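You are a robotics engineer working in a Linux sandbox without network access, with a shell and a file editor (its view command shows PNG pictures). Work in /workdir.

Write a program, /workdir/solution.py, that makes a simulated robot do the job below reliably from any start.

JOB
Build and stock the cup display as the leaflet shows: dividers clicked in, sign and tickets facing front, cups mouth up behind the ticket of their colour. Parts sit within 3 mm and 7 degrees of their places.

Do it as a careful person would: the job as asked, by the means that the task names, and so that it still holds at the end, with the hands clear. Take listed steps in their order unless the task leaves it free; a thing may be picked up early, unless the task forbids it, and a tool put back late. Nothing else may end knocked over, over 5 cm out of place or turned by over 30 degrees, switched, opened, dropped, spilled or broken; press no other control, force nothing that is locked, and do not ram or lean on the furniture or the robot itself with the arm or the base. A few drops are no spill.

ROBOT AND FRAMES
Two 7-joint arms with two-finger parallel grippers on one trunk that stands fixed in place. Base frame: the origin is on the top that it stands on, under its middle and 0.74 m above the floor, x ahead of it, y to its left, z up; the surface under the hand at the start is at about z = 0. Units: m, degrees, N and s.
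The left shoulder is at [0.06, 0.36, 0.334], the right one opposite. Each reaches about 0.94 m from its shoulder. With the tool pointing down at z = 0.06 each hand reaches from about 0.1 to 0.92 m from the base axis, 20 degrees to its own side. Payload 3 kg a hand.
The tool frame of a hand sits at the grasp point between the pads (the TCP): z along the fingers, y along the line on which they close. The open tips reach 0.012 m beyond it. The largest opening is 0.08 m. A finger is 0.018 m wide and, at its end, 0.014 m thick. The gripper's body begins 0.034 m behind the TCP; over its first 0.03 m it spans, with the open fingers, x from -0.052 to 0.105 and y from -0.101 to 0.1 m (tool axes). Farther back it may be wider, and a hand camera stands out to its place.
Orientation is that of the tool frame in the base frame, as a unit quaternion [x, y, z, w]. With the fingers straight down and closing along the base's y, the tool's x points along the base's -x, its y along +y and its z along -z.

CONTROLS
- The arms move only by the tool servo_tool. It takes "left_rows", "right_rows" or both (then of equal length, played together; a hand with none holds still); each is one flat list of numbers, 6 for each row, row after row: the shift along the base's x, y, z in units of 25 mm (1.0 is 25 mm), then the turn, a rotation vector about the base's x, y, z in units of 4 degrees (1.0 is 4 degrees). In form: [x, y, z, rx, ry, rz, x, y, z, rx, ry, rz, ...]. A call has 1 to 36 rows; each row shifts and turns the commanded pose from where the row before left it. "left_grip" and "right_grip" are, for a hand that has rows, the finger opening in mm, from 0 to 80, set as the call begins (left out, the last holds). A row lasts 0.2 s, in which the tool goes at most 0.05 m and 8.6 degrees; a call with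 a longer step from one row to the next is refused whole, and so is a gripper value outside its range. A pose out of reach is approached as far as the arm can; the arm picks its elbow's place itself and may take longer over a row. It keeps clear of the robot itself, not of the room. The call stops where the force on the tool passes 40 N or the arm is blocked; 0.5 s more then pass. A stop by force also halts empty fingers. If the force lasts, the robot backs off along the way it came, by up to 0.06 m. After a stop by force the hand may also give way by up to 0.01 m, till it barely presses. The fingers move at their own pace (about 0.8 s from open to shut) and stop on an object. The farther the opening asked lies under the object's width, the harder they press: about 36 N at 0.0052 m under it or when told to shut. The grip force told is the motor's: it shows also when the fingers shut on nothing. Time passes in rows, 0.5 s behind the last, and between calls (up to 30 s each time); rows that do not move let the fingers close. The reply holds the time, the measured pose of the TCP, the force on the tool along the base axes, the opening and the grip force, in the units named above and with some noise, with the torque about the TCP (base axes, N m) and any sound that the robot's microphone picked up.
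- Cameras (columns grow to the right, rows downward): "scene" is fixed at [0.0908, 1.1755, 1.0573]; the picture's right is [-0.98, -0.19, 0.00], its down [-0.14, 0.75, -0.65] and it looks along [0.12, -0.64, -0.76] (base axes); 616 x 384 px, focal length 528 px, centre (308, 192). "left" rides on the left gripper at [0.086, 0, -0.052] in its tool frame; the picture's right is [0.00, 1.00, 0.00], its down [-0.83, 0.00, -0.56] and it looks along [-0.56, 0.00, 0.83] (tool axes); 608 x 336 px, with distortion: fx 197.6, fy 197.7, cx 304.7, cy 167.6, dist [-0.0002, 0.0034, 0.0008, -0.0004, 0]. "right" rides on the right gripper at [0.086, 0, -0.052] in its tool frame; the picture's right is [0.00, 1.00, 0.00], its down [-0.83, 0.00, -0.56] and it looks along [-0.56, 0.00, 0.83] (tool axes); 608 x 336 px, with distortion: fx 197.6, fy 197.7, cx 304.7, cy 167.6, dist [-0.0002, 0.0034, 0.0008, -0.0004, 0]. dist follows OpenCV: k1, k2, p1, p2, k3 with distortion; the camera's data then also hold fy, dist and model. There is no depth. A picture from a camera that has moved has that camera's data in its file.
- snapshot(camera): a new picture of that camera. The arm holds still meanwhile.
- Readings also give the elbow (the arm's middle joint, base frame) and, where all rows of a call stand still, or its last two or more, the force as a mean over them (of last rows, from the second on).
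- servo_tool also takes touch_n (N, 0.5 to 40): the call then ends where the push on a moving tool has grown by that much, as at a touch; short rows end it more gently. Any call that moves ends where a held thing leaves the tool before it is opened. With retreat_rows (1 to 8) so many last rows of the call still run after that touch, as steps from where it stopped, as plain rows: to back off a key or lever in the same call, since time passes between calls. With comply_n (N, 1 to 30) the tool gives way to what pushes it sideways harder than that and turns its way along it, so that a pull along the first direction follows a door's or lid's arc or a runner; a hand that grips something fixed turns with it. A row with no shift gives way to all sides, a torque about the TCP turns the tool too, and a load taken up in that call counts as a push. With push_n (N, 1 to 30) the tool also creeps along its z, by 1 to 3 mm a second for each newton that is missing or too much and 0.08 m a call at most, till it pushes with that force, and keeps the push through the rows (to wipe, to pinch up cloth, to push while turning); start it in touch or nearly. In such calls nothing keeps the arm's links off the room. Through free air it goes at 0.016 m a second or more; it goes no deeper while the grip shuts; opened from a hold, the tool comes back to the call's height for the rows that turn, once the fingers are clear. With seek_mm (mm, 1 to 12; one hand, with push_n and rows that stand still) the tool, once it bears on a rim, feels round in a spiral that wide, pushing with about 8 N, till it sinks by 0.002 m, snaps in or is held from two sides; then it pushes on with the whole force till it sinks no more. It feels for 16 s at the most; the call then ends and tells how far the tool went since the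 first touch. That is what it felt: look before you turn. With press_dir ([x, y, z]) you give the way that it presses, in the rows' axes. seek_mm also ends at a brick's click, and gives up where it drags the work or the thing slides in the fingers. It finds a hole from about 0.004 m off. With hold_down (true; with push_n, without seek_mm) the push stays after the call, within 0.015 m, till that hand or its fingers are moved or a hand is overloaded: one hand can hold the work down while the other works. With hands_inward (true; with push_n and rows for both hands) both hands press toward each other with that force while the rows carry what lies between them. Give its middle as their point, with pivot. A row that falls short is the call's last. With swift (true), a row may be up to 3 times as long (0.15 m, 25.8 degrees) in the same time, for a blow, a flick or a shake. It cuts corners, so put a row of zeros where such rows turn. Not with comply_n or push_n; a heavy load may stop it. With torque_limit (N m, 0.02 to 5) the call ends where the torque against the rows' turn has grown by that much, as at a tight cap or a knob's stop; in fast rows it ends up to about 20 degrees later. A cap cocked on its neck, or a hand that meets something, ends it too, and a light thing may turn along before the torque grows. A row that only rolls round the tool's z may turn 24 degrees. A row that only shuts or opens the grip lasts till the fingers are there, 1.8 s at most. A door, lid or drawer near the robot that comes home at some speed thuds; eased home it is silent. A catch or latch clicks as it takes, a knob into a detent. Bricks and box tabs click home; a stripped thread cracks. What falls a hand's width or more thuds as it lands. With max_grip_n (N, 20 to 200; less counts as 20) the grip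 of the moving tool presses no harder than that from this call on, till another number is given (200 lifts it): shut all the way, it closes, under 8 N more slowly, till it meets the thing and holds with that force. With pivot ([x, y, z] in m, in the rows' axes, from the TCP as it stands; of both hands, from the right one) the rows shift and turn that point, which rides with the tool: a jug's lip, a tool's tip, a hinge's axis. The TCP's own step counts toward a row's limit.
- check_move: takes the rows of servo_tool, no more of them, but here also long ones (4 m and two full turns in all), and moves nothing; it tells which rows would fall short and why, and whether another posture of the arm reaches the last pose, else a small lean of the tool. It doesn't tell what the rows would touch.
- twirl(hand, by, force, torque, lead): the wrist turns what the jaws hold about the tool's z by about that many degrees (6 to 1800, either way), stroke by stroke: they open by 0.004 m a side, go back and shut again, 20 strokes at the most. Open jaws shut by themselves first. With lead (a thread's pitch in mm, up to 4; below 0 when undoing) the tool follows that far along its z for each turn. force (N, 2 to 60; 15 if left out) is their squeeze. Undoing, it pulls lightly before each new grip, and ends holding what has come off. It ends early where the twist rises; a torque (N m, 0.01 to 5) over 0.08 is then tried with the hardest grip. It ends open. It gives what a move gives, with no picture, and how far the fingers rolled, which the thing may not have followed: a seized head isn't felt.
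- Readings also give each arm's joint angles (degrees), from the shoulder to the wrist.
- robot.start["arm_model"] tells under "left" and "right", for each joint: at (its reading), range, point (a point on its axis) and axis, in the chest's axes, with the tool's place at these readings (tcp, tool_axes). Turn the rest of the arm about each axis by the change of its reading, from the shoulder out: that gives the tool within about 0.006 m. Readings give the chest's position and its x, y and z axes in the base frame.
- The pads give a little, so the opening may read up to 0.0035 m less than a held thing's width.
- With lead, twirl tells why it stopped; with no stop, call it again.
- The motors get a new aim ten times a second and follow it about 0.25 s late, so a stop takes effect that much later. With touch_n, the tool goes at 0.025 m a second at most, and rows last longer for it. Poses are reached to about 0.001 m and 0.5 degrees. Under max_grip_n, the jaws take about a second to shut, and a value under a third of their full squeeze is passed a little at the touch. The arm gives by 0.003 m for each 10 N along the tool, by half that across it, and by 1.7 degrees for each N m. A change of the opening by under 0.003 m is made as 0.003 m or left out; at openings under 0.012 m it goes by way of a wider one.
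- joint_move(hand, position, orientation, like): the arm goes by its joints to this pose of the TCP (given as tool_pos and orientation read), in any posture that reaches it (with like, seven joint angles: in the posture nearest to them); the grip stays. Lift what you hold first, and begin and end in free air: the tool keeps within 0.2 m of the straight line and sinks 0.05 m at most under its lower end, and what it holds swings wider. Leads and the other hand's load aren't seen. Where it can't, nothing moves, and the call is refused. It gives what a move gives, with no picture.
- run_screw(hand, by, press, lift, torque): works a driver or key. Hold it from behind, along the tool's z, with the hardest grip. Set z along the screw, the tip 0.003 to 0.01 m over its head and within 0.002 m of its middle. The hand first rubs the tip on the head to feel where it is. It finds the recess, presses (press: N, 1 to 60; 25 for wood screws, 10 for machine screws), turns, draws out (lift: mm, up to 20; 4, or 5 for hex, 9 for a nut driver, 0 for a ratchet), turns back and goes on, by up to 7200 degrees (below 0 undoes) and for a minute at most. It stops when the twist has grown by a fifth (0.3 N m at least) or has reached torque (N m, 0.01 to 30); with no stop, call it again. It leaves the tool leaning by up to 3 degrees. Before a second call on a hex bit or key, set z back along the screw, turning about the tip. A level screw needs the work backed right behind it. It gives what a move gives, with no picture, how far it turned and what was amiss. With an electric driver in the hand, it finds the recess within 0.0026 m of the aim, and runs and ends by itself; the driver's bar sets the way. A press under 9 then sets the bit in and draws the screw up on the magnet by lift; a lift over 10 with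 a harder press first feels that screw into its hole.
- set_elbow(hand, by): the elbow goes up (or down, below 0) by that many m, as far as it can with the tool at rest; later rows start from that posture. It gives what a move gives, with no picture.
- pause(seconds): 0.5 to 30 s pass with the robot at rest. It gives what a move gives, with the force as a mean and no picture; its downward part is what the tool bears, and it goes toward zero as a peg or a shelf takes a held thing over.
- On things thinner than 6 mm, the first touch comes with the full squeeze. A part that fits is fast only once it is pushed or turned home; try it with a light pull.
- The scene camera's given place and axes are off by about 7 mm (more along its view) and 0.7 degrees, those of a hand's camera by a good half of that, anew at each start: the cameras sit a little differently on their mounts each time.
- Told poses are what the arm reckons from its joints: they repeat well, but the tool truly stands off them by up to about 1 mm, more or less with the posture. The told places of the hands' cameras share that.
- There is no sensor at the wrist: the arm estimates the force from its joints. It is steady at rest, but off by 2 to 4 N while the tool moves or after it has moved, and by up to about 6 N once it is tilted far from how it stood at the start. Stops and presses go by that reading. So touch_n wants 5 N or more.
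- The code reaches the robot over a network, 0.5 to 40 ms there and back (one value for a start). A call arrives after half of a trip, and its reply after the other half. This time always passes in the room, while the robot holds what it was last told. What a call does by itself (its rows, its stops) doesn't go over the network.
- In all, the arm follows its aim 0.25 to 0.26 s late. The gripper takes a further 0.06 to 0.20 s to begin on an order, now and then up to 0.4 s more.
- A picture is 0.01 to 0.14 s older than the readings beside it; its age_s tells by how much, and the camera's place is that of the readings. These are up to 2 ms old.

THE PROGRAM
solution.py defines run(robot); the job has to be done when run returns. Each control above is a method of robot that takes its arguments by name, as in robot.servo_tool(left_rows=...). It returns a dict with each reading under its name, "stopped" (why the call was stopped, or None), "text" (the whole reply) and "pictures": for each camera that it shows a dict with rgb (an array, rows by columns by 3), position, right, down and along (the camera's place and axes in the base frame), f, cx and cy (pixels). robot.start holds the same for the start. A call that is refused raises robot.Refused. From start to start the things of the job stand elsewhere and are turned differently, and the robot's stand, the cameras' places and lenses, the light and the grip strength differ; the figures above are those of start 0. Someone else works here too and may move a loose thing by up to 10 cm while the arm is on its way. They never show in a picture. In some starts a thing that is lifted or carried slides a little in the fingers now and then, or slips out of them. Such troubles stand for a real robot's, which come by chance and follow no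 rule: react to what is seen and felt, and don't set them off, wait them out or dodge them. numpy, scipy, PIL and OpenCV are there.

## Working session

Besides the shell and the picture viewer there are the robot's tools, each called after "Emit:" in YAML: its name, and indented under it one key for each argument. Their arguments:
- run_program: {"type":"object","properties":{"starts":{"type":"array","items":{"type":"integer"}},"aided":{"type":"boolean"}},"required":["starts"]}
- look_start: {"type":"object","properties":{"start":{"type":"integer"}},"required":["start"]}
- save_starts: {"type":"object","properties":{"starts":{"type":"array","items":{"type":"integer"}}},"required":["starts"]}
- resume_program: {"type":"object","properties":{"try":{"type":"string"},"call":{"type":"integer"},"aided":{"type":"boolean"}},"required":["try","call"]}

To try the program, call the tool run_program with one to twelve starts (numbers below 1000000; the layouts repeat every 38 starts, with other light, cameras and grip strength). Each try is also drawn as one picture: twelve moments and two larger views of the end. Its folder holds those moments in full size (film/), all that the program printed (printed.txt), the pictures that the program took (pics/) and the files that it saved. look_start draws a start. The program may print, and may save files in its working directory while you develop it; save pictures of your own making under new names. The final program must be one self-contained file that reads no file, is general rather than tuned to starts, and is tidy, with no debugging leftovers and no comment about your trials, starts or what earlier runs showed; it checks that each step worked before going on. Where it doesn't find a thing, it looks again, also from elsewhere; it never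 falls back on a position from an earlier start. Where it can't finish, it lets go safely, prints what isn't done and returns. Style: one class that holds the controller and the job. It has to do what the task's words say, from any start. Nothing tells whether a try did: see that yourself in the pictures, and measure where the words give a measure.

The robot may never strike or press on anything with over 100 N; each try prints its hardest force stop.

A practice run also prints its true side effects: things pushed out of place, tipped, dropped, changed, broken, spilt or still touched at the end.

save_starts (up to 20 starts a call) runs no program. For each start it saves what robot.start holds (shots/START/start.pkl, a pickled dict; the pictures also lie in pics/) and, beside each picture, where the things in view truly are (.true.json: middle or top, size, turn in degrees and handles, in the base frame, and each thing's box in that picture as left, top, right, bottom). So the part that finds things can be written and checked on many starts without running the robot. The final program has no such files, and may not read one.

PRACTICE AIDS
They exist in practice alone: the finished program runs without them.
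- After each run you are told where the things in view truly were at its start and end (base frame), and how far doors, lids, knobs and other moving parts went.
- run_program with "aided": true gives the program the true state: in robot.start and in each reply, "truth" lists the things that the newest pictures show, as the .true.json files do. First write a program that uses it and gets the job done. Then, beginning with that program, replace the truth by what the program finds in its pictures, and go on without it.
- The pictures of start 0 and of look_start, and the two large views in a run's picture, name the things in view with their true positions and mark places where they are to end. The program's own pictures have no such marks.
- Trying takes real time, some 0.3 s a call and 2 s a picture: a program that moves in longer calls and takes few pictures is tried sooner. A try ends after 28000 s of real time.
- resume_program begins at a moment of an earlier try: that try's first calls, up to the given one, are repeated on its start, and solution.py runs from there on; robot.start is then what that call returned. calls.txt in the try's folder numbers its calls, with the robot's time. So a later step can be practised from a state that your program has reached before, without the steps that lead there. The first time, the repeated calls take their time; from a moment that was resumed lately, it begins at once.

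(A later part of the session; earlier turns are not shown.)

```bash
cd /workdir && wc -l src/*.py && for s in 40 47 48 55 58 63 57 64; do echo "== $s"; grep -E "JAM|push|yaw|back|fore|roll|after|SAY" runs/040_start$s/log.txt | cut -c1-170 | head -24; done
```

```text
  260 src/a_geom.py
  106 src/b_model.py
   95 src/c_grasp.py
  387 src/d_sight.py
  217 src/e_motion.py
  178 src/f_look.py
  182 src/g_handle.py
  197 src/h_insert.py
   70 src/i_job.py
 1692 total
== 40
      JAM ([-0.5, -1.2, 0.4], 'yaw', np.float64(0.2), 'tilt', 1, 'own', 0) w 51.4
       push [0.4 0.2 2.7] [-5. -1.  7.] 
       yaw+ [0.2 0.1 3.1] [-5. -3.  7.] 
       yaw- [-0.  -0.5  5.6] [-3. -3.  3.] 
       back [ 0.1 -0.3  7.2] [-4.  1.  2.] 
      after ([-0.5, -0.9, 0.3], 'yaw', np.float64(-0.0), 'tilt', 2, 'own', 0) w 51.4
      air ([-0.3, -0.4, 0.0], 'yaw', np.float64(0.1), 'tilt', 7, 'own', 7) w 51.4
      air ([0.1, -0.1, 0.4], 'yaw', np.float64(1.2), 'tilt', 7, 'own', 6) w 51.4
      JAM ([0.0, -0.2, 0.5], 'yaw', np.float64(1.0), 'tilt', 0, 'own', 0) w 51.4
       push [-0.2 -0.1  5.7] [0. 0. 4.] 
       yaw+ [-0.3 -0.   6.1] [-1. -3.  7.] 
       yaw- [-0.4 -0.5  8.2] [2. 0. 2.] 
      after ([0.2, -0.4, 0.4], 'yaw', np.float64(1.1), 'tilt', 1, 'own', 1) w 51.4
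SAY Setback: a ticket is not where it was let go.
  RECOVER 353s Setback: a ticket is not where it was let go.  [('r', array([203.5, 330. , 105.4]), np.float64(55.6))]
      air ([-0.3, -1.4, -0.2], 'yaw', np.float64(-0.1), 'tilt', 7, 'own', 6) w 51.4
      air ([-0.5, 0.4, -0.4], 'yaw', np.float64(0.0), 'tilt', 7, 'own', 7) w 51.4
      cup ([0.8, 0.0, -0.5], 'yaw', np.float64(0.0), 'tilt', 0, 'own', 0) w 3.2
      cup ([0.4, 0.6, 0.0], 'yaw', np.float64(0.1), 'tilt', 0, 'own', 0) w 3.2
      cup ([-0.1, -0.1, -0.4], 'yaw', np.float64(0.1), 'tilt', 0, 'own', 0) w 3.5
== 47
      air ([-0.1, 0.8, -0.2], 'yaw', np.float64(0.1), 'tilt', 7, 'own', 7) w 51.5
      air ([0.6, 0.6, 0.0], 'yaw', np.float64(-0.0), 'tilt', 6, 'own', 6) w 51.5
      air ([-0.2, 1.3, 0.7], 'yaw', np.float64(-0.2), 'tilt', 6, 'own', 6) w 51.5
SAY Setback: a ticket is not where it was let go.
  RECOVER 395s Setback: a ticket is not where it was let go.  [('r', array([202.9,  58.6, 105.3]), np.float64(55.4))]
      air ([-0.0, -1.0, 0.4], 'yaw', np.float64(-0.4), 'tilt', 6, 'own', 6) w 51.5
      cup ([0.1, 0.5, 0.0], 'yaw', np.float64(0.0), 'tilt', 0, 'own', 0) w 3.0
      cup ([-0.6, 0.7, -0.2], 'yaw', np.float64(0.1), 'tilt', 0, 'own', 0) w 4.0
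      cup ([0.1, 0.0, 0.1], 'yaw', np.float64(0.1), 'tilt', 0, 'own', 0) w 3.0
== 48
      air ([0.2, 1.1, -0.4], 'yaw', np.float64(-0.1), 'tilt', 7, 'own', 6) w 51.4
      JAM ([-0.0, 1.0, 0.2], 'yaw', np.float64(-0.1), 'tilt', 1, 'own', 0) w 51.4
       push [ 0.5 -0.5  3.3] [ 1. -4.  6.] 
       yaw+ [ 0.3 -0.4  5.6] [ 1. -5.  4.] 
       yaw- [ 0.3 -1.1  6.7] [ 5. -4.  5.] 
      after ([0.1, 1.4, 0.0], 'yaw', np.float64(-0.8), 'tilt', 1, 'own', 0) w 51.4
      air ([-0.7, 2.4, 0.3], 'yaw', np.float64(-0.1), 'tilt', 6, 'own', 6) w 51.4
      air ([-0.6, -0.1, -0.6], 'yaw', np.float64(-0.1), 'tilt', 6, 'own', 6) w 51.4
      cup ([-0.2, 0.8, 0.2], 'yaw', np.float64(0.0), 'tilt', 0, 'own', 0) w 3.8
      cup ([0.6, -0.6, 0.0], 'yaw', np.float64(-0.1), 'tilt', 0, 'own', 0) w 3.2
      cup ([-0.8, -0.0, 0.5], 'yaw', np.float64(-0.2), 'tilt', 0, 'own', 0) w 3.7
== 55
      air ([-0.5, -0.1, 0.9], 'yaw', np.float64(0.2), 'tilt', 6, 'own', 7) w 51.4
      air ([-0.3, 0.8, 0.1], 'yaw', np.float64(0.0), 'tilt', 6, 'own', 6) w 51.4
      air ([-0.3, 0.5, -0.6], 'yaw', np.float64(0.1), 'tilt', 6, 'own', 6) w 51.4
      cup ([0.1, 0.2, -0.1], 'yaw', np.float64(-0.2), 'tilt', 0, 'own', 0) w 3.0
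      cup ([-0.1, -0.6, -0.4], 'yaw', np.float64(0.0), 'tilt', 0, 'own', 0) w 3.4
      cup ([-1.3, -0.4, -0.2], 'yaw', np.float64(0.2), 'tilt', 0, 'own', 0) w 3.5
== 58
      air ([0.1, 0.7, 0.4], 'yaw', np.float64(-0.1), 'tilt', 7, 'own', 7) w 51.4
      air ([-0.5, 0.3, 0.8], 'yaw', np.float64(0.9), 'tilt', 7, 'own', 6) w 51.4
      air ([-0.6, 0.1, 0.1], 'yaw', np.float64(0.2), 'tilt', 6, 'own', 6) w 51.2
      cup ([0.1, 0.2, -0.6], 'yaw', np.float64(0.1), 'tilt', 0, 'own', 0) w 4.0
      cup ([0.8, 0.3, -0.3], 'yaw', np.float64(-0.1), 'tilt', 0, 'own', 0) w 3.6
      cup ([-0.1, 0.3, -0.3], 'yaw', np.float64(0.0), 'tilt', 0, 'own', 0) w 4.0
== 63
      air ([0.5, 1.0, 1.8], 'yaw', np.float64(0.3), 'tilt', 6, 'own', 6) w 51.3
SAY Setback: a ticket is not where it was let go.
  RECOVER 303s Setback: a ticket is not where it was let go.  [('r', array([205. , 359.6, 105.7]), np.float64(55.4))]
      air ([0.4, 0.3, 0.6], 'yaw', np.float64(0.2), 'tilt', 6, 'own', 7) w 51.3
      JAM ([0.4, -0.3, 0.4], 'yaw', np.float64(0.2), 'tilt', 0, 'own', 0) w 51.3
       push [1.  0.5 3.8] [-5. -3.  6.] 
       yaw+ [0.8 0.5 4.2] [-7. -5.  8.] 
       yaw- [ 0.9 -0.1  7.3] [-2. -3.  2.] 
      after ([-0.5, -0.1, 0.7], 'yaw', np.float64(-0.1), 'tilt', 2, 'own', 0) w 51.3
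      air ([0.1, 3.1, -0.3], 'yaw', np.float64(0.1), 'tilt', 7, 'own', 6) w 51.3
      JAM ([0.6, 3.8, -0.8], 'yaw', np.float64(0.0), 'tilt', 1, 'own', 0) w 51.3
       push [ 0.7 -2.9  5.8] [1. 0. 8.] 
       yaw+ [ 0.8 -2.8  5.8] [ 0. -1.  8.] 
       yaw- [ 0.8 -3.5  6.1] [4. 0. 8.] 
       back [ 0.6 -2.9  5.8] [2. 2. 8.] 
       fore [ 1.  -3.2  6. ] [ 1. -3.  8.] 
       roll+ [ 0.7 -3.   6.3] [-0. -2. 10.] 
      after ([0.5, 3.7, -1.4], 'yaw', np.float64(0.4), 'tilt', 0, 'own', 0) w 51.3
SAY Setback: a ticket is not where it was let go.
  RECOVER 463s Setback: a ticket is not where it was let go.  [('l', array([206.9, 430.7, 106.5]), np.float64(55.4))]
      air ([0.7, -0.9, 1.0], 'yaw', np.float64(-0.7), 'tilt', 6, 'own', 6) w 51.3
      air ([1.4, -1.9, -0.0], 'yaw', np.float64(-0.2), 'tilt', 5, 'own', 6) w 51.3
      cup ([1.1, -0.0, 0.1], 'yaw', np.float64(-0.0), 'tilt', 0, 'own', 0) w 3.7
      cup ([1.9, 1.4, 0.1], 'yaw', np.float64(-0.0), 'tilt', 0, 'own', 0) w 4.3
== 57
      air ([-0.4, 0.4, 0.5], 'yaw', np.float64(0.1), 'tilt', 6, 'own', 7) w 51.3
      air ([0.3, 0.7, -0.1], 'yaw', np.float64(-0.1), 'tilt', 7, 'own', 7) w 51.3
      JAM ([0.4, 0.9, -1.5], 'yaw', np.float64(-0.0), 'tilt', 1, 'own', 0) w 51.3
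       push [-0.2 -0.2  7.3] [ 3. -0.  1.] 
      after ([0.5, 0.7, -0.9], 'yaw', np.float64(-0.0), 'tilt', 1, 'own', 0) w 51.3
      air ([0.4, -0.6, -0.2], 'yaw', np.float64(0.1), 'tilt', 6, 'own', 6) w 51.3
      cup ([1.3, -0.1, -0.4], 'yaw', np.float64(0.0), 'tilt', 0, 'own', 0) w 3.8
      cup ([-0.3, -0.4, -0.2], 'yaw', np.float64(-0.2), 'tilt', 0, 'own', 0) w 3.2
      cup ([0.0, -0.1, 0.3], 'yaw', np.float64(-0.2), 'tilt', 0, 'own', 0) w 3.8
== 64
      air ([-0.2, 0.1, 1.0], 'yaw', np.float64(-0.2), 'tilt', 6, 'own', 6) w 51.5
      air ([0.3, 0.5, 1.3], 'yaw', np.float64(0.1), 'tilt', 6, 'own', 6) w 51.5
SAY Setback: a ticket is not where it was let go.
  RECOVER 318s Setback: a ticket is not where it was let go.  [('r', array([203. , 330.9, 105.7]), np.float64(55.4))]
      air ([-0.6, -0.9, 0.3], 'yaw', np.float64(-0.1), 'tilt', 7, 'own', 7) w 51.5
      air ([0.1, 0.1, -0.4], 'yaw', np.float64(-0.0), 'tilt', 6, 'own', 6) w 51.2
      cup ([0.1, -0.4, -0.7], 'yaw', np.float64(-0.2), 'tilt', 0, 'own', 0) w 2.6
      cup ([0.7, 0.4, -0.5], 'yaw', np.float64(0.3), 'tilt', 0, 'own', 0) w 3.1
      cup ([0.9, -0.2, -0.3], 'yaw', np.float64(0.0), 'tilt', 0, 'own', 0) w 3.9
```

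```bash
cd /workdir && cat x2.py && cat src/h_insert.py
```

```text
def held_truth(s,h,tag):
    L=s.load[h]; P=s.tool(h)@L.pose; r=s.robot.snapshot(camera=h); T=truth_things(truth_of(r)); t=nearest(T,L.item,P[:3,3])
    own=round(float(np.degrees(np.arccos(min(1,P[2,2])))))
    log('     ',tag,t and (mm(P[:3,:3].T@(t.pose[:3,3]-P[:3,3])).tolist(),'yaw',round((yaw_of(t.pose)-yaw_of(P)+90)%180-90,1),'tilt',t.raw[1],'own',own),'w',mm(s.opening(h)))
_ins2=CupDisplay.insert
def insert2(s,h,end,side):
    L=s.load[h]
    if L.item.kind=='ticket': held_truth(s,h,'air')
    try: return _ins2(s,h,end,side)
    except RuntimeError as e:
        if 'jams' not in str(e): raise
    held_truth(s,h,'JAM')
    felt=lambda:slot_offsets(L.item.kind,side,inverse(end)@s.tool(h)@L.pose)
    a,c,k=felt(); C=frame(SIZE[L.item.kind]/2*(side,0,-1))
    def at(k,da=0,yaw=0,roll=0): return end@pitched(L.item.kind,side,a+da*MM,c,k,0)@C@turn('z',yaw)@turn('x',roll)@inverse(C)@inverse(L.pose)
    for name,kw in (('push',{}),('yaw+',dict(yaw=1.5)),('yaw-',dict(yaw=-1.5)),('back',dict(da=-1)),('fore',dict(da=1)),('roll+',dict(roll=4)),('roll-',dict(roll=-4))):
        _servo(s,h,at(min(felt()[2]+2.5*MM,8*MM),**kw),pace=1.5*MM,rest=2); log('      ',name,mm(felt()),np.round(s.now[h+'_ft_force']),(s.now['stopped'] or '')[:60])
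        if felt()[2]>6.3*MM: break
    _servo(s,h,at(felt()[2]),pace=1.5*MM); held_truth(s,h,'after')
CupDisplay.insert=insert2
_pk=CupDisplay.pick
def pick(s,p):
    _pk(s,p)
    if p.item.kind=='cup': held_truth(s,p.hand,'cup')
CupDisplay.pick=pick
def run(robot):
    s=CupDisplay(robot)
    try:
        s.survey()
        for kind in ('stop','ticket'): s.do_step(kind)
        s.places=[p for p in s.places if p.kind!='cup' or p.pose[0,3]<.3]; s.do_step('cup')
    except BaseException: log('CRASH',_tb.format_exc()[-700:])
    dump(); log('end',s.now['time_s'],round(_time.time()-T0),'placed',sum(bool(p.item) for p in s.places))

    # ------------------------------------------------------------ taking and leaving

    def grip(self, hand, item, hold):
        """Shuts the fingers on a part. False if they end at another width than its own."""
        before = self.opening(hand)
        self.set_opening(hand, 0, max_grip_n=hold.force)
        self.load[hand] = SimpleNamespace(item=item, hold=hold, pose=inverse(hold.pose))
        if not self.holds(hand):
            self.load[hand] = None
            self.set_opening(hand, before)
        return bool(self.load[hand])

    def holds(self, hand):
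        width = self.load[hand].hold.width
        return max(width - 12 * MM, width / 2) < self.opening(hand) < width + 2.5 * MM

    def check_load(self, hand):
        if self.load[hand] and not self.holds(hand):
            item, self.load[hand], self.at_work = self.load[hand].item, None, self.tool(hand)[:2, 3]
            self.things, self.lost = [other for other in self.things if other is not item], [item]
            raise RuntimeError(f"a {item.kind} slipped out of the {hand} hand")

    def rise(self, hand, height):
        self.servo(hand, shift(z=min(height, 0.02)) @ self.aim[hand], pace=5 * MM)
        if height > 0.02:
            self.servo(hand, shift(z=height - 0.02) @ self.aim[hand])

    def reach_down(self, hand, tool, hold):
        """Lowers the open hand round a part. Where the fingers have little room, they feel for the gap."""
        narrow = hold.opening - hold.width < 4 * MM
        for aside in PROBES if narrow else PROBES[:1]:
            goal = tool @ shift(y=aside)
            if not self.servo(hand, shift(z=0.02 if narrow else 0.035) @ goal, touch_n=12):
                return False
            self.servo(hand, goal, touch_n=5 if narrow else 8, pace=3 * MM)
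            if norm(self.tool(hand)[:3, 3] - goal[:3, 3]) < 2.5 * MM:
                return True
            if not self.now["stopped"]:
                return False
            self.rise(hand, 4 * MM)
        return False

    def take_hold(self, plan):
        hand, item, hold = plan.hand, plan.item, plan.hold
        self.at_work = item.pose[:2, 3]
        self.park(OTHER[hand])
        self.set_opening(hand, hold.opening)
        self.travel(hand, plan.joints)
        self.look_again(hand, item)
        reached = self.reach_down(hand, item.pose @ hold.pose, hold)
        if reached and not upright(item) and self.feel(hand, shift(z=-4 * MM) @ self.aim[hand]):
            self.rise(hand, 0.5 * MM)
        if not (reached and self.grip(hand, item, hold)):
            self.rise(hand, LIFT[item.kind])
            raise RuntimeError(f"the {hand} hand missed a {item.kind}")

    def pick(self, plan):
        self.take_hold(plan)
        self.rise(plan.hand, LIFT[plan.item.kind])
        self.check_load(plan.hand)

    def drag(self, plan):
        hand, rack = plan.hand, plan.item.stand
        self.take_hold(plan)
        start = self.tool(hand)[:3, 3]
        self.servo(hand, frame(plan.step) @ self.aim[hand], touch_n=12, pace=4 * MM)
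        self.move_stand(rack, frame((self.tool(hand)[:3, 3] - start) * (1, 1, 0)) @ rack.pose)
        self.set_opening(hand, plan.hold.release)
        self.load[hand] = None
        self.rise(hand, LIFT[plan.item.kind])

    def hand_over(self, plan):
        giver, taker, second = plan.hand, plan.leave.hand, plan.leave.hold
        self.travel(giver, plan.meeting.give)
        self.check_load(giver)
        self.set_opening(taker, second.wide)
        self.travel(taker, plan.meeting.take)
        tool = self.tool(giver) @ self.load[giver].pose @ second.pose
        taken = self.servo(taker, tool, touch_n=8, pace=5 * MM) and self.grip(taker, plan.item, second)
        leaving = giver if taken else taker
        if taken:
            self.set_opening(giver, plan.hold.opening)
            self.load[giver] = None
        self.servo(leaving, self.aim[leaving] @ shift(z=-BACK_OFF), pace=0.01)
        self.park(leaving)
        if not taken:
            raise RuntimeError(f"the {taker} hand missed the {plan.item.kind} in the other hand")

    def feel(self, hand, goal):
        """Lowers the tool to the goal. True if it bears on something first, which one more short step has to confirm."""
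        while not self.servo(hand, goal, touch_n=5, pace=1.2 * MM):
            here = self.tool(hand)
            if not self.now["stopped"]:
                raise RuntimeError(f"the {hand} arm fell short")
            self.servo(hand, shift(z=-2 * MM) @ here, rest=1)
            self.check_load(hand)
            if here[2, 3] - self.tool(hand)[2, 3] < 1 * MM:
                self.servo(hand, here)
                return True
            if self.tool(hand)[2, 3] < goal[2, 3]:
                break
        return False

    def insert(self, hand, end, side):
        """Sets one lower corner into the slot, slides it to the slot's end, levels the part and lowers it."""
        load = self.load[hand]
        kind, pitch = load.item.kind, ENTRY_PITCH[load.item.kind]

        def tool_at(along, across, sink, pitch=pitch):
            return end @ pitched(kind, side, along, across, sink, pitch) @ inverse(load.pose)

        def felt():
            return slot_offsets(kind, side, inverse(end) @ self.tool(hand) @ load.pose)

        # The part may have slid in the fingers: a touch beyond the slot's end tells how low it hangs.
        if not self.servo(hand, tool_at(RIM_TOUCH, 0, -20 * MM), touch_n=12):
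            raise RuntimeError(f"the {kind} met something above its slot")
        if self.feel(hand, tool_at(RIM_TOUCH, 0, 2.5 * MM)):
            load.pose = load.pose @ shift(z=felt()[2])
        for across in PROBES:
            self.servo(hand, tool_at(*felt()[:2], -3 * MM), tool_at(-ENTRY_INSET, across, -3 * MM), pace=3 * MM)
            if not self.feel(hand, tool_at(-ENTRY_INSET, across, 4 * MM)) or felt()[2] > 2 * MM:
                break
        else:
            raise RuntimeError(f"the {kind} did not find its slot")
        sink = min(felt()[2] - 0.5 * MM, 3.5 * MM)
        for _ in range(3):
            if felt()[0] < -1.5 * MM:
                self.servo(hand, tool_at(6 * MM, across, sink), touch_n=5, pace=1 * MM)
        along = felt()[0]
        self.servo(hand, tool_at(along, across, sink, 0), pace=2 * MM)
        if kind == "sign":
            # Left upright it might fall back in its wide slot, so it is leant on the front lip.
            across += 3.2 * MM
            self.servo(hand, tool_at(along, across, sink, 0), pace=2 * MM)
        bottom = SLOT_DEPTH - load.hold.drop
        self.feel(hand, tool_at(along - 0.3 * MM, across, bottom + (0 if load.hold.drop else 3 * MM), 0))
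        if felt()[2] < (3 * MM if kind == "divider" else max(bottom - 4 * MM, 5.5 * MM)):
            raise RuntimeError(f"the {kind} jams in its slot")

    def click_in(self, hand, leave):
        """Presses on a divider with one shut finger, ever harder, until it is heard to snap home."""
        tool = fingertip_on(leave.end, leave.hold)
        self.set_opening(hand, 0, max_grip_n=200)
        self.servo(hand, shift(z=0.012) @ tool, touch_n=12)
        if self.feel(hand, shift(z=-4 * MM) @ tool):
            touching = min(self.tool(hand), tool, key=lambda pose: pose[2, 3])
            for depth in np.arange(7, 17, 2) * MM:
                if self.snapped or not self.servo(hand, shift(z=-depth) @ touching, pace=2 * MM, rest=2):
                    break
        self.servo(hand, shift(z=0.05) @ tool, pace=0.01)
        if not self.snapped:
            raise RuntimeError("a divider did not click in")

    def set_down(self, hand, end):
        tool = end @ inverse(self.load[hand].pose)
        if not self.servo(hand, shift(z=0.02) @ tool, touch_n=8, pace=0.01):
            raise RuntimeError("the part met something above its place")
        self.feel(hand, shift(z=-3 * MM) @ tool)

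    def put(self, leave):
        hand = leave.hand
        item = self.load[hand].item
        self.travel(hand, leave.joints)
        self.at_work = leave.end[:2, 3]
        self.check_load(hand)
        if leave.side:
            self.insert(hand, leave.end, leave.side)
        else:
            self.set_down(hand, leave.end)
        self.set_opening(hand, leave.opening)
        self.load[hand], item.pose, item.stand = None, leave.end, None
        self.rise(hand, LIFT[item.kind])

    def put_back(self, hand):
        """Frees a hand that could not finish: the part goes back to where it was, or onto a clear spot."""
        item, hold = self.load[hand].item, self.load[hand].hold
        origin = [] if item.stand else [SimpleNamespace(pose=item.pose, slotted=item.kind == "sign")]
        self.known = {}
        for spot in itertools.chain(origin, self.resting_spots(item)):
            if leave := self.way_to_leave(hand, item, hold, spot):
                return self.put(leave)
        raise RuntimeError(f"there is nowhere to leave the {item.kind}")

    def carry_out(self, plan):
        item, leave = plan.item, plan.leave
        self.pick(plan)
        if plan.meeting:
            self.hand_over(plan)
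        self.snapped = False
        self.put(leave)
        final = any(plan.place is place for place in self.places)
        if final and item.kind == "divider" and not self.snapped:
            self.click_in(leave.hand, leave)
        if self.check_placed(leave.hand, item) and final:
            plan.place.item, item.place = item, plan.place
```

```bash
cd /workdir && for s in 40 47 63 64; do echo "== $s"; grep -B7 -A4 "SAY Setback: a ticket is not" runs/040_start$s/log.txt | cut -c1-230; done
```

```text
== 40
    along False [-0.3 -0.1  4.2]
    feel True [-0.3  0.1  3.6] [(0.2, 6)]
      JAM ([0.0, -0.2, 0.5], 'yaw', np.float64(1.0), 'tilt', 0, 'own', 0) w 51.4
       push [-0.2 -0.1  5.7] [0. 0. 4.] 
       yaw+ [-0.3 -0.   6.1] [-1. -3.  7.] 
       yaw- [-0.4 -0.5  8.2] [2. 0. 2.] 
      after ([0.2, -0.4, 0.4], 'yaw', np.float64(1.1), 'tilt', 1, 'own', 1) w 51.4
SAY Setback: a ticket is not where it was let go.
  RECOVER 353s Setback: a ticket is not where it was let go.  [('r', array([203.5, 330. , 105.4]), np.float64(55.6))]
    missing []
[371s 627r] ticket yellow [203.1 329.6] r w52 lean25 at[0,0,17] op54 to [203.8 330.3] side1 c3.2
  seen ticket [0.1,-1.6,0.0] y0 t0 share 0.40
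== 47
[357s 570r] ticket green [134.1 -77.6] r w52 lean30 at[0,0,17] op64 to [204.   59.8] side-1 c2.3
  seen ticket [-0.1,0.8,0.0] y-0 t0 share 0.68
      air ([-0.2, 1.3, 0.7], 'yaw', np.float64(-0.2), 'tilt', 6, 'own', 6) w 51.5
    feel False [ 4.4 -0.5  1.3] []
    feel False [-3.4 -1.5  3.8] [(1.8, 1)]
    along False [ 0.9 -1.1  2.9]
    feel False [ 0.5 -1.1  7. ] []
SAY Setback: a ticket is not where it was let go.
  RECOVER 395s Setback: a ticket is not where it was let go.  [('r', array([202.9,  58.6, 105.3]), np.float64(55.4))]
    missing []
[418s 650r] ticket green [203.8  59.8] r w52 lean0 at[0,0,17] op54 to [204.   59.8] side-1 c2.0
  seen ticket [0.8,-0.9,0.0] y-0 t0 share 0.93
== 63
  ! r [154.8 230.2  56.4] e [0. 0. 0.] [0. 0. 0.] F [-1  0  1] w 54.2 stopped in row 3 (right hand): the force on the tool changed by as much as was asked; the commanded pose now l 
  ! r [155.8 234.   56.3] e [0. 0. 0.] [0. 0. 0.] F [0 0 0] w 54.2 stopped in row 3 (right hand): the force on the tool changed by as much as was asked; the commanded pose now l 
      air ([0.5, 1.0, 1.8], 'yaw', np.float64(0.3), 'tilt', 6, 'own', 6) w 51.3
    feel False [5.  0.1 2.3] []
    feel False [-1.9 -0.7  4.5] []
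    along False [1.1 0.2 3.5]
    feel False [ 0.6 -0.5  7.2] []
SAY Setback: a ticket is not where it was let go.
  RECOVER 303s Setback: a ticket is not where it was let go.  [('r', array([205. , 359.6, 105.7]), np.float64(55.4))]
    missing []
[321s 586r] ticket green [203.7 360.1] r w52 lean25 at[0,0,17] op54 to [204.7 359.7] side1 c3.1
  seen ticket [-0.6,-0.1,0.0] y-0 t0 share 0.44
--
       push [ 0.7 -2.9  5.8] [1. 0. 8.] 
       yaw+ [ 0.8 -2.8  5.8] [ 0. -1.  8.] 
       yaw- [ 0.8 -3.5  6.1] [4. 0. 8.] 
       back [ 0.6 -2.9  5.8] [2. 2. 8.] 
       fore [ 1.  -3.2  6. ] [ 1. -3.  8.] 
       roll+ [ 0.7 -3.   6.3] [-0. -2. 10.] 
      after ([0.5, 3.7, -1.4], 'yaw', np.float64(0.4), 'tilt', 0, 'own', 0) w 51.3
SAY Setback: a ticket is not where it was let go.
  RECOVER 463s Setback: a ticket is not where it was let go.  [('l', array([206.9, 430.7, 106.5]), np.float64(55.4))]
    missing []
[483s 816r] ticket yellow [206.3 428.7] l w52 lean10 at[0,-4,17] op54 to [204.8 429.7] side1 c6.5
  seen ticket [1.3,-0.2,0.0] y-0 t0 share 0.56
== 64
[282s 469r] ticket yellow [145.9   2.6] r w52 lean30 at[0,0,17] op54 to [203.4 330.5] side1 c2.7
  seen ticket [-0.3,0.7,0.0] y1 t0 share 0.56
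      air ([0.3, 0.5, 1.3], 'yaw', np.float64(0.1), 'tilt', 6, 'own', 6) w 51.5
    feel False [ 5.3 -0.1  2.2] []
    feel False [-2.  -0.6  4.2] []
    along False [ 0.3 -0.5  3.7]
    feel False [ 0.  -0.7  8.3] []
SAY Setback: a ticket is not where it was let go.
  RECOVER 318s Setback: a ticket is not where it was let go.  [('r', array([203. , 330.9, 105.7]), np.float64(55.4))]
    missing []
[336s 543r] ticket yellow [202.8 330.3] r w52 lean25 at[0,0,17] op54 to [203.4 330.5] side1 c3.2
  seen ticket [-0.3,-1.2,0.0] y-0 t0 share 0.28
```

```bash
cd /workdir && cat src/f_look.py src/i_job.py
```

```text
    # ------------------------------------------------------------ looking

    def look(self, hand):
        self.servo(hand, rest=1)
        picture = self.robot.snapshot(camera=hand)["pictures"][hand]
        return view_of(hand, picture, self.tool(hand), self.mounts[hand], self.opening(hand), self.on_tool(hand))

    def look_from(self, poses, hands=HANDS, enough=np.inf):
        """Pictures from those of the tool poses that an empty hand reaches, the nearer hand first."""
        views = []
        for pose in poses:
            for hand in sorted(hands, key=lambda hand: pose[1, 3] * MIRROR[hand][1]):
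                if len(views) < enough and not self.load[hand] and self.go_to(hand, pose):
                    self.set_opening(hand, 0.08)
                    views.append(self.look(hand))
                    break
        return views

    def look_over_bench(self, azimuth=0):
        spots = [(0.49, y) for y in (0.1, 0.3, 0.5, 0.7)] + [(0.3, y) for y in (0.7, 0.5, 0.3, 0.1, -0.1, -0.3, -0.5)]
        spots += [(0.49, y) for y in (-0.5, -0.3, -0.1)]
        return self.look_from([looking_at(x, y, azimuth) for x, y in spots])

    def look_round(self, x, y):
        poses = [looking_at(x + dx, y + dy, azimuth, 12, 0.36) for azimuth in (0, 60, -60)
                 for dx, dy in ((0, 0.09), (0, -0.09), (0.1, 0))]
        return self.look_from(poses, enough=3)

    def find_tray(self, views):
        """Adds close views of what looks most like the tray and calibrates the cameras on it. Its pose, if it is the tray."""
        def align():
            for hand in {view.hand for view in views}:
                align_by_pads([view for view in views if view.hand == hand])

        align()
        model = looks("tray")
        for _, pose in candidates(views, model.sought, *BENCH, model.yaws, 1):
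            for hand in HANDS[::-1]:
                poses = [looking_at(*pose[:2, 3], azimuth, lean, distance)
                         for lean, distance in ((20, 0.3), (35, 0.33)) for azimuth in (90, -90, 0, 45, -45, 120)]
                views += self.look_from(poses, [hand], enough=3)
            align()
            mounts, pose = calibrated(views, pose)
            if all(support([view for view in views if view.hand == hand], model.edges, pose)[0] > 0.5 for hand in HANDS):
                self.mounts = mounts
                return pose
        return None

    def survey(self):
        """Finds the tray, how the cameras sit, the parts, and what else the arms must keep off."""
        views = []
        for azimuth in (0, 45, -45):
            views += self.look_over_bench(azimuth)
            if (pose := self.find_tray(views)) is not None:
                break
        else:
            raise RuntimeError("the tray is nowhere to be seen")
        self.tray, self.at_work = thing("tray", pose), pose[:2, 3]
        self.things, self.places = [self.tray], places_in(pose)
        self.take_stock(views, *BENCH)
        if self.missing():
            views += self.look_over_bench(30)
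            self.take_stock(views, *BENCH)
        self.fixtures = [TABLE, *WALLS, *self.obstacles(views)]

    def obstacles(self, views):
        """The leaflets on their stands and the tall things of other jobs."""
        feet = []
        for fit in sightings(views, "leaflet", (self.tray.pose[0, 3] + 0.15, BENCH[0][1]), BENCH[1], 12):
            if all(norm(fit.pose[:3, 3] - foot[:3, 3]) > 0.4 for foot in feet):
                feet.append(fit.pose)
        found = [leaflet_solid(foot) for foot in feet] or NOT_YET_SEEN[1:]
        columns = columns_over(views, *BENCH)
        known = found + [row for item in self.things for row in solids_of(item)]
        strange = solid_gaps(columns * (1, 1, 0) + (0, 0, 0.01), 0.0, known) > 0.022
        return found + [post(x, y, 0, height + 0.015, 0.012) for x, y, height in columns[strange]]

    # ------------------------------------------------------------ keeping track of the parts

    def missing(self):
        return [kind for kind, count in KIT.items() if sum(item.kind == kind for item in self.things) < count]

    def take_stock(self, views, low, high):
        """Replaces what is known of the loose things between two corners of the table by what the views show."""
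        def stays(item):
            x, y = (item.stand or item).pose[:2, 3]
            return item.place or item.kind in ("tray", "holder") or not (low[0] < x < high[0] and low[1] < y < high[1])

        doubtful = [item for item in self.things if not stays(item)] + self.lost
        self.things, self.lost = [item for item in self.things if stays(item)], []
        for item in doubtful:
            if item.kind in KIT and not item.stand and (fit := measured(views, guise_of(item), item.pose)).share > 0.6:
                item.pose = fit.pose
                self.things.append(item)
        if not any(item is self.rack for item in self.things):
            for fit in sightings(views, "rack", low, high, 2)[:1]:
                self.read_rack(views, fit.pose)
        for kind, guises in (("sign", ["sign"]), ("cup", ["cup"]), ("divider", ["divider", "lying divider"])):
            fits = [fit for guise in guises if kind in self.missing() for fit in sightings(views, guise, low, high, 3 * KIT[kind])]
            for fit in sorted(fits, key=lambda fit: -fit.merit):
                others = [row for item in self.things if item.kind == kind for row in solids_of(item)]
                foot = np.array([[*fit.pose[:2, 3], 8 * MM]])
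                if kind in self.missing() and solid_gaps(foot, 0.0, [WALLS[0], *others])[0] > 4 * MM:
                    self.note(views, kind, fit.pose)

    def note(self, views, kind, pose):
        """Adds a sighted part to the known things."""
        item = thing(kind, pose, colour_of(views, pose) if kind == "cup" else None)
        if kind == "divider" and upright(item) and pose[0, 0] < 0:
            item.pose = measured(views, kind, pose @ turn("z", 180)).pose
        if kind == "sign":
            foot = apply(pose, (0, 0, -SIZE[kind][2] / 2))
            self.things = [other for other in self.things if other.kind != "holder"]
            self.things.append(thing("holder", planar(*foot[:2], yaw_of(pose))))
        if kind != "cup" or item.colour:
            self.things.append(item)

    def read_rack(self, views, pose):
        """Notes the rack and the cards in it. The tickets' prices face away from the stops."""
        def tickets(pose):
            shares = [{colour: measured(views, f"{colour} ticket", pose @ slot, (2, 1.5)).share for colour in LANES}
                      for slot in RACK_SLOTS["ticket"]]
            return [(max(share, key=share.get), pose @ slot)
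                    for slot, share in zip(RACK_SLOTS["ticket"], shares) if max(share.values()) > 0.4]

        pose = max(pose, pose @ turn("z", 180), key=lambda pose: len(tickets(pose)))
        home = self.rack.home if self.rack and norm(self.rack.home[:3, 3] - pose[:3, 3]) < 0.05 else pose
        self.rack = thing("rack", pose)
        self.rack.home = home
        self.things += [self.rack, *(thing("ticket", slot, colour, self.rack) for colour, slot in tickets(pose))]
        stops = sorted((measured(views, "stop", pose @ slot, (1.5,)).share, index) for index, slot in enumerate(RACK_SLOTS["stop"]))
        for share, index in stops[::-1]:
            if share > 0.3 and "stop" in self.missing():
                self.things.append(thing("stop", pose @ RACK_SLOTS["stop"][index], stand=self.rack))

    def look_again(self, hand, item):
        """Measures a part anew from just above it, with the camera of the hand that is to take it."""
        views = [self.look(hand)]
        whole = item.stand or item
        edges = np.vstack([moved(looks(guise_of(other)).edges, inverse(whole.pose) @ other.pose)
                           for other in self.things if other is whole or other.stand is whole])
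        pose = fitted(views, edges, whole.pose, freedom_of(whole.kind, whole.pose), (6, 4, 3, 2, 1.5))
        just_seen, self.just_looked = self.just_looked, False
        if support(views, edges, pose)[0] > 0.35:
            self.move_stand(whole, pose)
        elif not just_seen:
            raise RuntimeError(f"a {item.kind} does not show where it was")

    def check_placed(self, hand, item):
        """Whether a part that was just let go stands where it should. The depth felt in its slot vouches for a clear one."""
        if item.kind in ("divider", "stop"):
            return True
        views, guesses, edges = [self.look(hand)], [item.pose], looks(guise_of(item)).edges
        freedom = np.eye(6)[:, (0, 1, 4)] * (1, 1, 30) if item.kind == "ticket" else freedom_of(item.kind, item.pose)
        if item.kind == "sign":
            views = self.look_round(*item.pose[:2, 3])
            foot = shift(z=SIZE["sign"][2] / 2)
            guesses = [item.pose @ inverse(foot) @ turn("x", lean) @ foot for lean in range(-6, 7, 2)]
        pose = max((fitted(views, edges, guess, freedom, (5, 3, 2, 1.5)) for guess in guesses),
                   key=lambda pose: support(views, edges, pose)[1])
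        if support(views, edges, pose)[0] < 0.35:
            raise RuntimeError(f"a {item.kind} is not where it was let go")
        off, askew = step_between(item.pose, pose)
        true = norm(off) < TOLERANCE[item.kind] and norm(askew) < 5
        if item.kind != "ticket" or not true:
            item.pose = pose
        return true

    def review_cups(self):
        """Looks over the display and takes the cups that no longer stand true off the list of what is done."""
        views, displaced = self.look_round(*self.tray.pose[:2, 3]), False
        for place in self.places:
            if views and place.kind == "cup" and (item := place.item):
                fit = measured(views, "cup", item.pose, (5, 3, 2, 1.5))
                if fit.share < 0.35 or norm(fit.pose[:3, 3] - place.pose[:3, 3]) > 1.2 * TOLERANCE["cup"]:
                    item.pose, item.place, place.item, displaced = fit.pose, None, None, True
        return displaced

    # ------------------------------------------------------------ the job

    def free_hands(self):
        """Gets the hands clear and empty."""
        for hand in HANDS:
            self.servo(hand, rest=2)
            if self.tool(hand)[2, 3] < 0.1 or self.load[hand]:
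                self.rise(hand, 0.05)
            with contextlib.suppress(RuntimeError):
                self.check_load(hand)
            if self.load[hand]:
                self.put_back(hand)

    def recover(self):
        """Frees the hands and looks where things are now: round the place of the setback, then all over the bench."""
        x, y = self.at_work
        self.free_hands()
        self.take_stock(self.look_round(x, y), (x - 0.16, y - 0.16), (x + 0.16, y + 0.16))
        if self.missing():
            self.take_stock(self.look_over_bench(self.random.uniform(-40, 40)), *BENCH)
        self.just_looked = True

    def do_step(self, kind):
        """Brings the parts of one kind to their places, with a few attempts for each."""
        attempts, upset = 0, False
        while (left := len(self.open_places(kind))) and attempts < ATTEMPTS:
            try:
                if upset:
                    self.recover()
                upset = False
                if kind in ("stop", "ticket") and self.rack and (drag := self.plan_drag(self.rack)):
                    self.drag(drag)
                self.carry_out(self.plan_next(kind))
            except (RuntimeError, self.robot.Refused) as setback:
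                print(f"Setback: {setback}.")
                self.shunned.append(self.last_goal)
                upset = True
            attempts += 1
            if len(self.open_places(kind)) < left:
                attempts, self.berth, self.shunned = 0, 0.0, []
        if upset:
            self.free_hands()

    def withdraw(self, hand):
        """Lowers whatever the hand still holds until it bears on something, lets go and raises the arm."""
        if self.load[hand]:
            self.servo(hand, shift(z=-self.tool(hand)[2, 3]) @ self.aim[hand], touch_n=6)
            self.set_opening(hand, self.opening(hand) + 12 * MM)
            self.load[hand] = None
        if self.tool(hand)[2, 3] < 0.1:
            self.rise(hand, 0.08)
        self.park(hand)

    def run(self):
        try:
            self.survey()
            for kind in KIT:
                self.do_step(kind)
                for _ in range(2 if kind in ("cup", "sign") else 0):
                    if not self.review_cups():
                        break
                    self.do_step("cup")
        except (RuntimeError, self.robot.Refused) as failure:
            print(f"Stopping: {failure}.")
        for hand in HANDS:
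            with contextlib.suppress(RuntimeError, self.robot.Refused):
                self.withdraw(hand)
        left = [" ".join(filter(None, (place.colour, place.kind))) for place in self.places if not place.item]
        print("The display is built and stocked." if self.places and not left else f"Not done: {', '.join(left) or 'all'}.")
```

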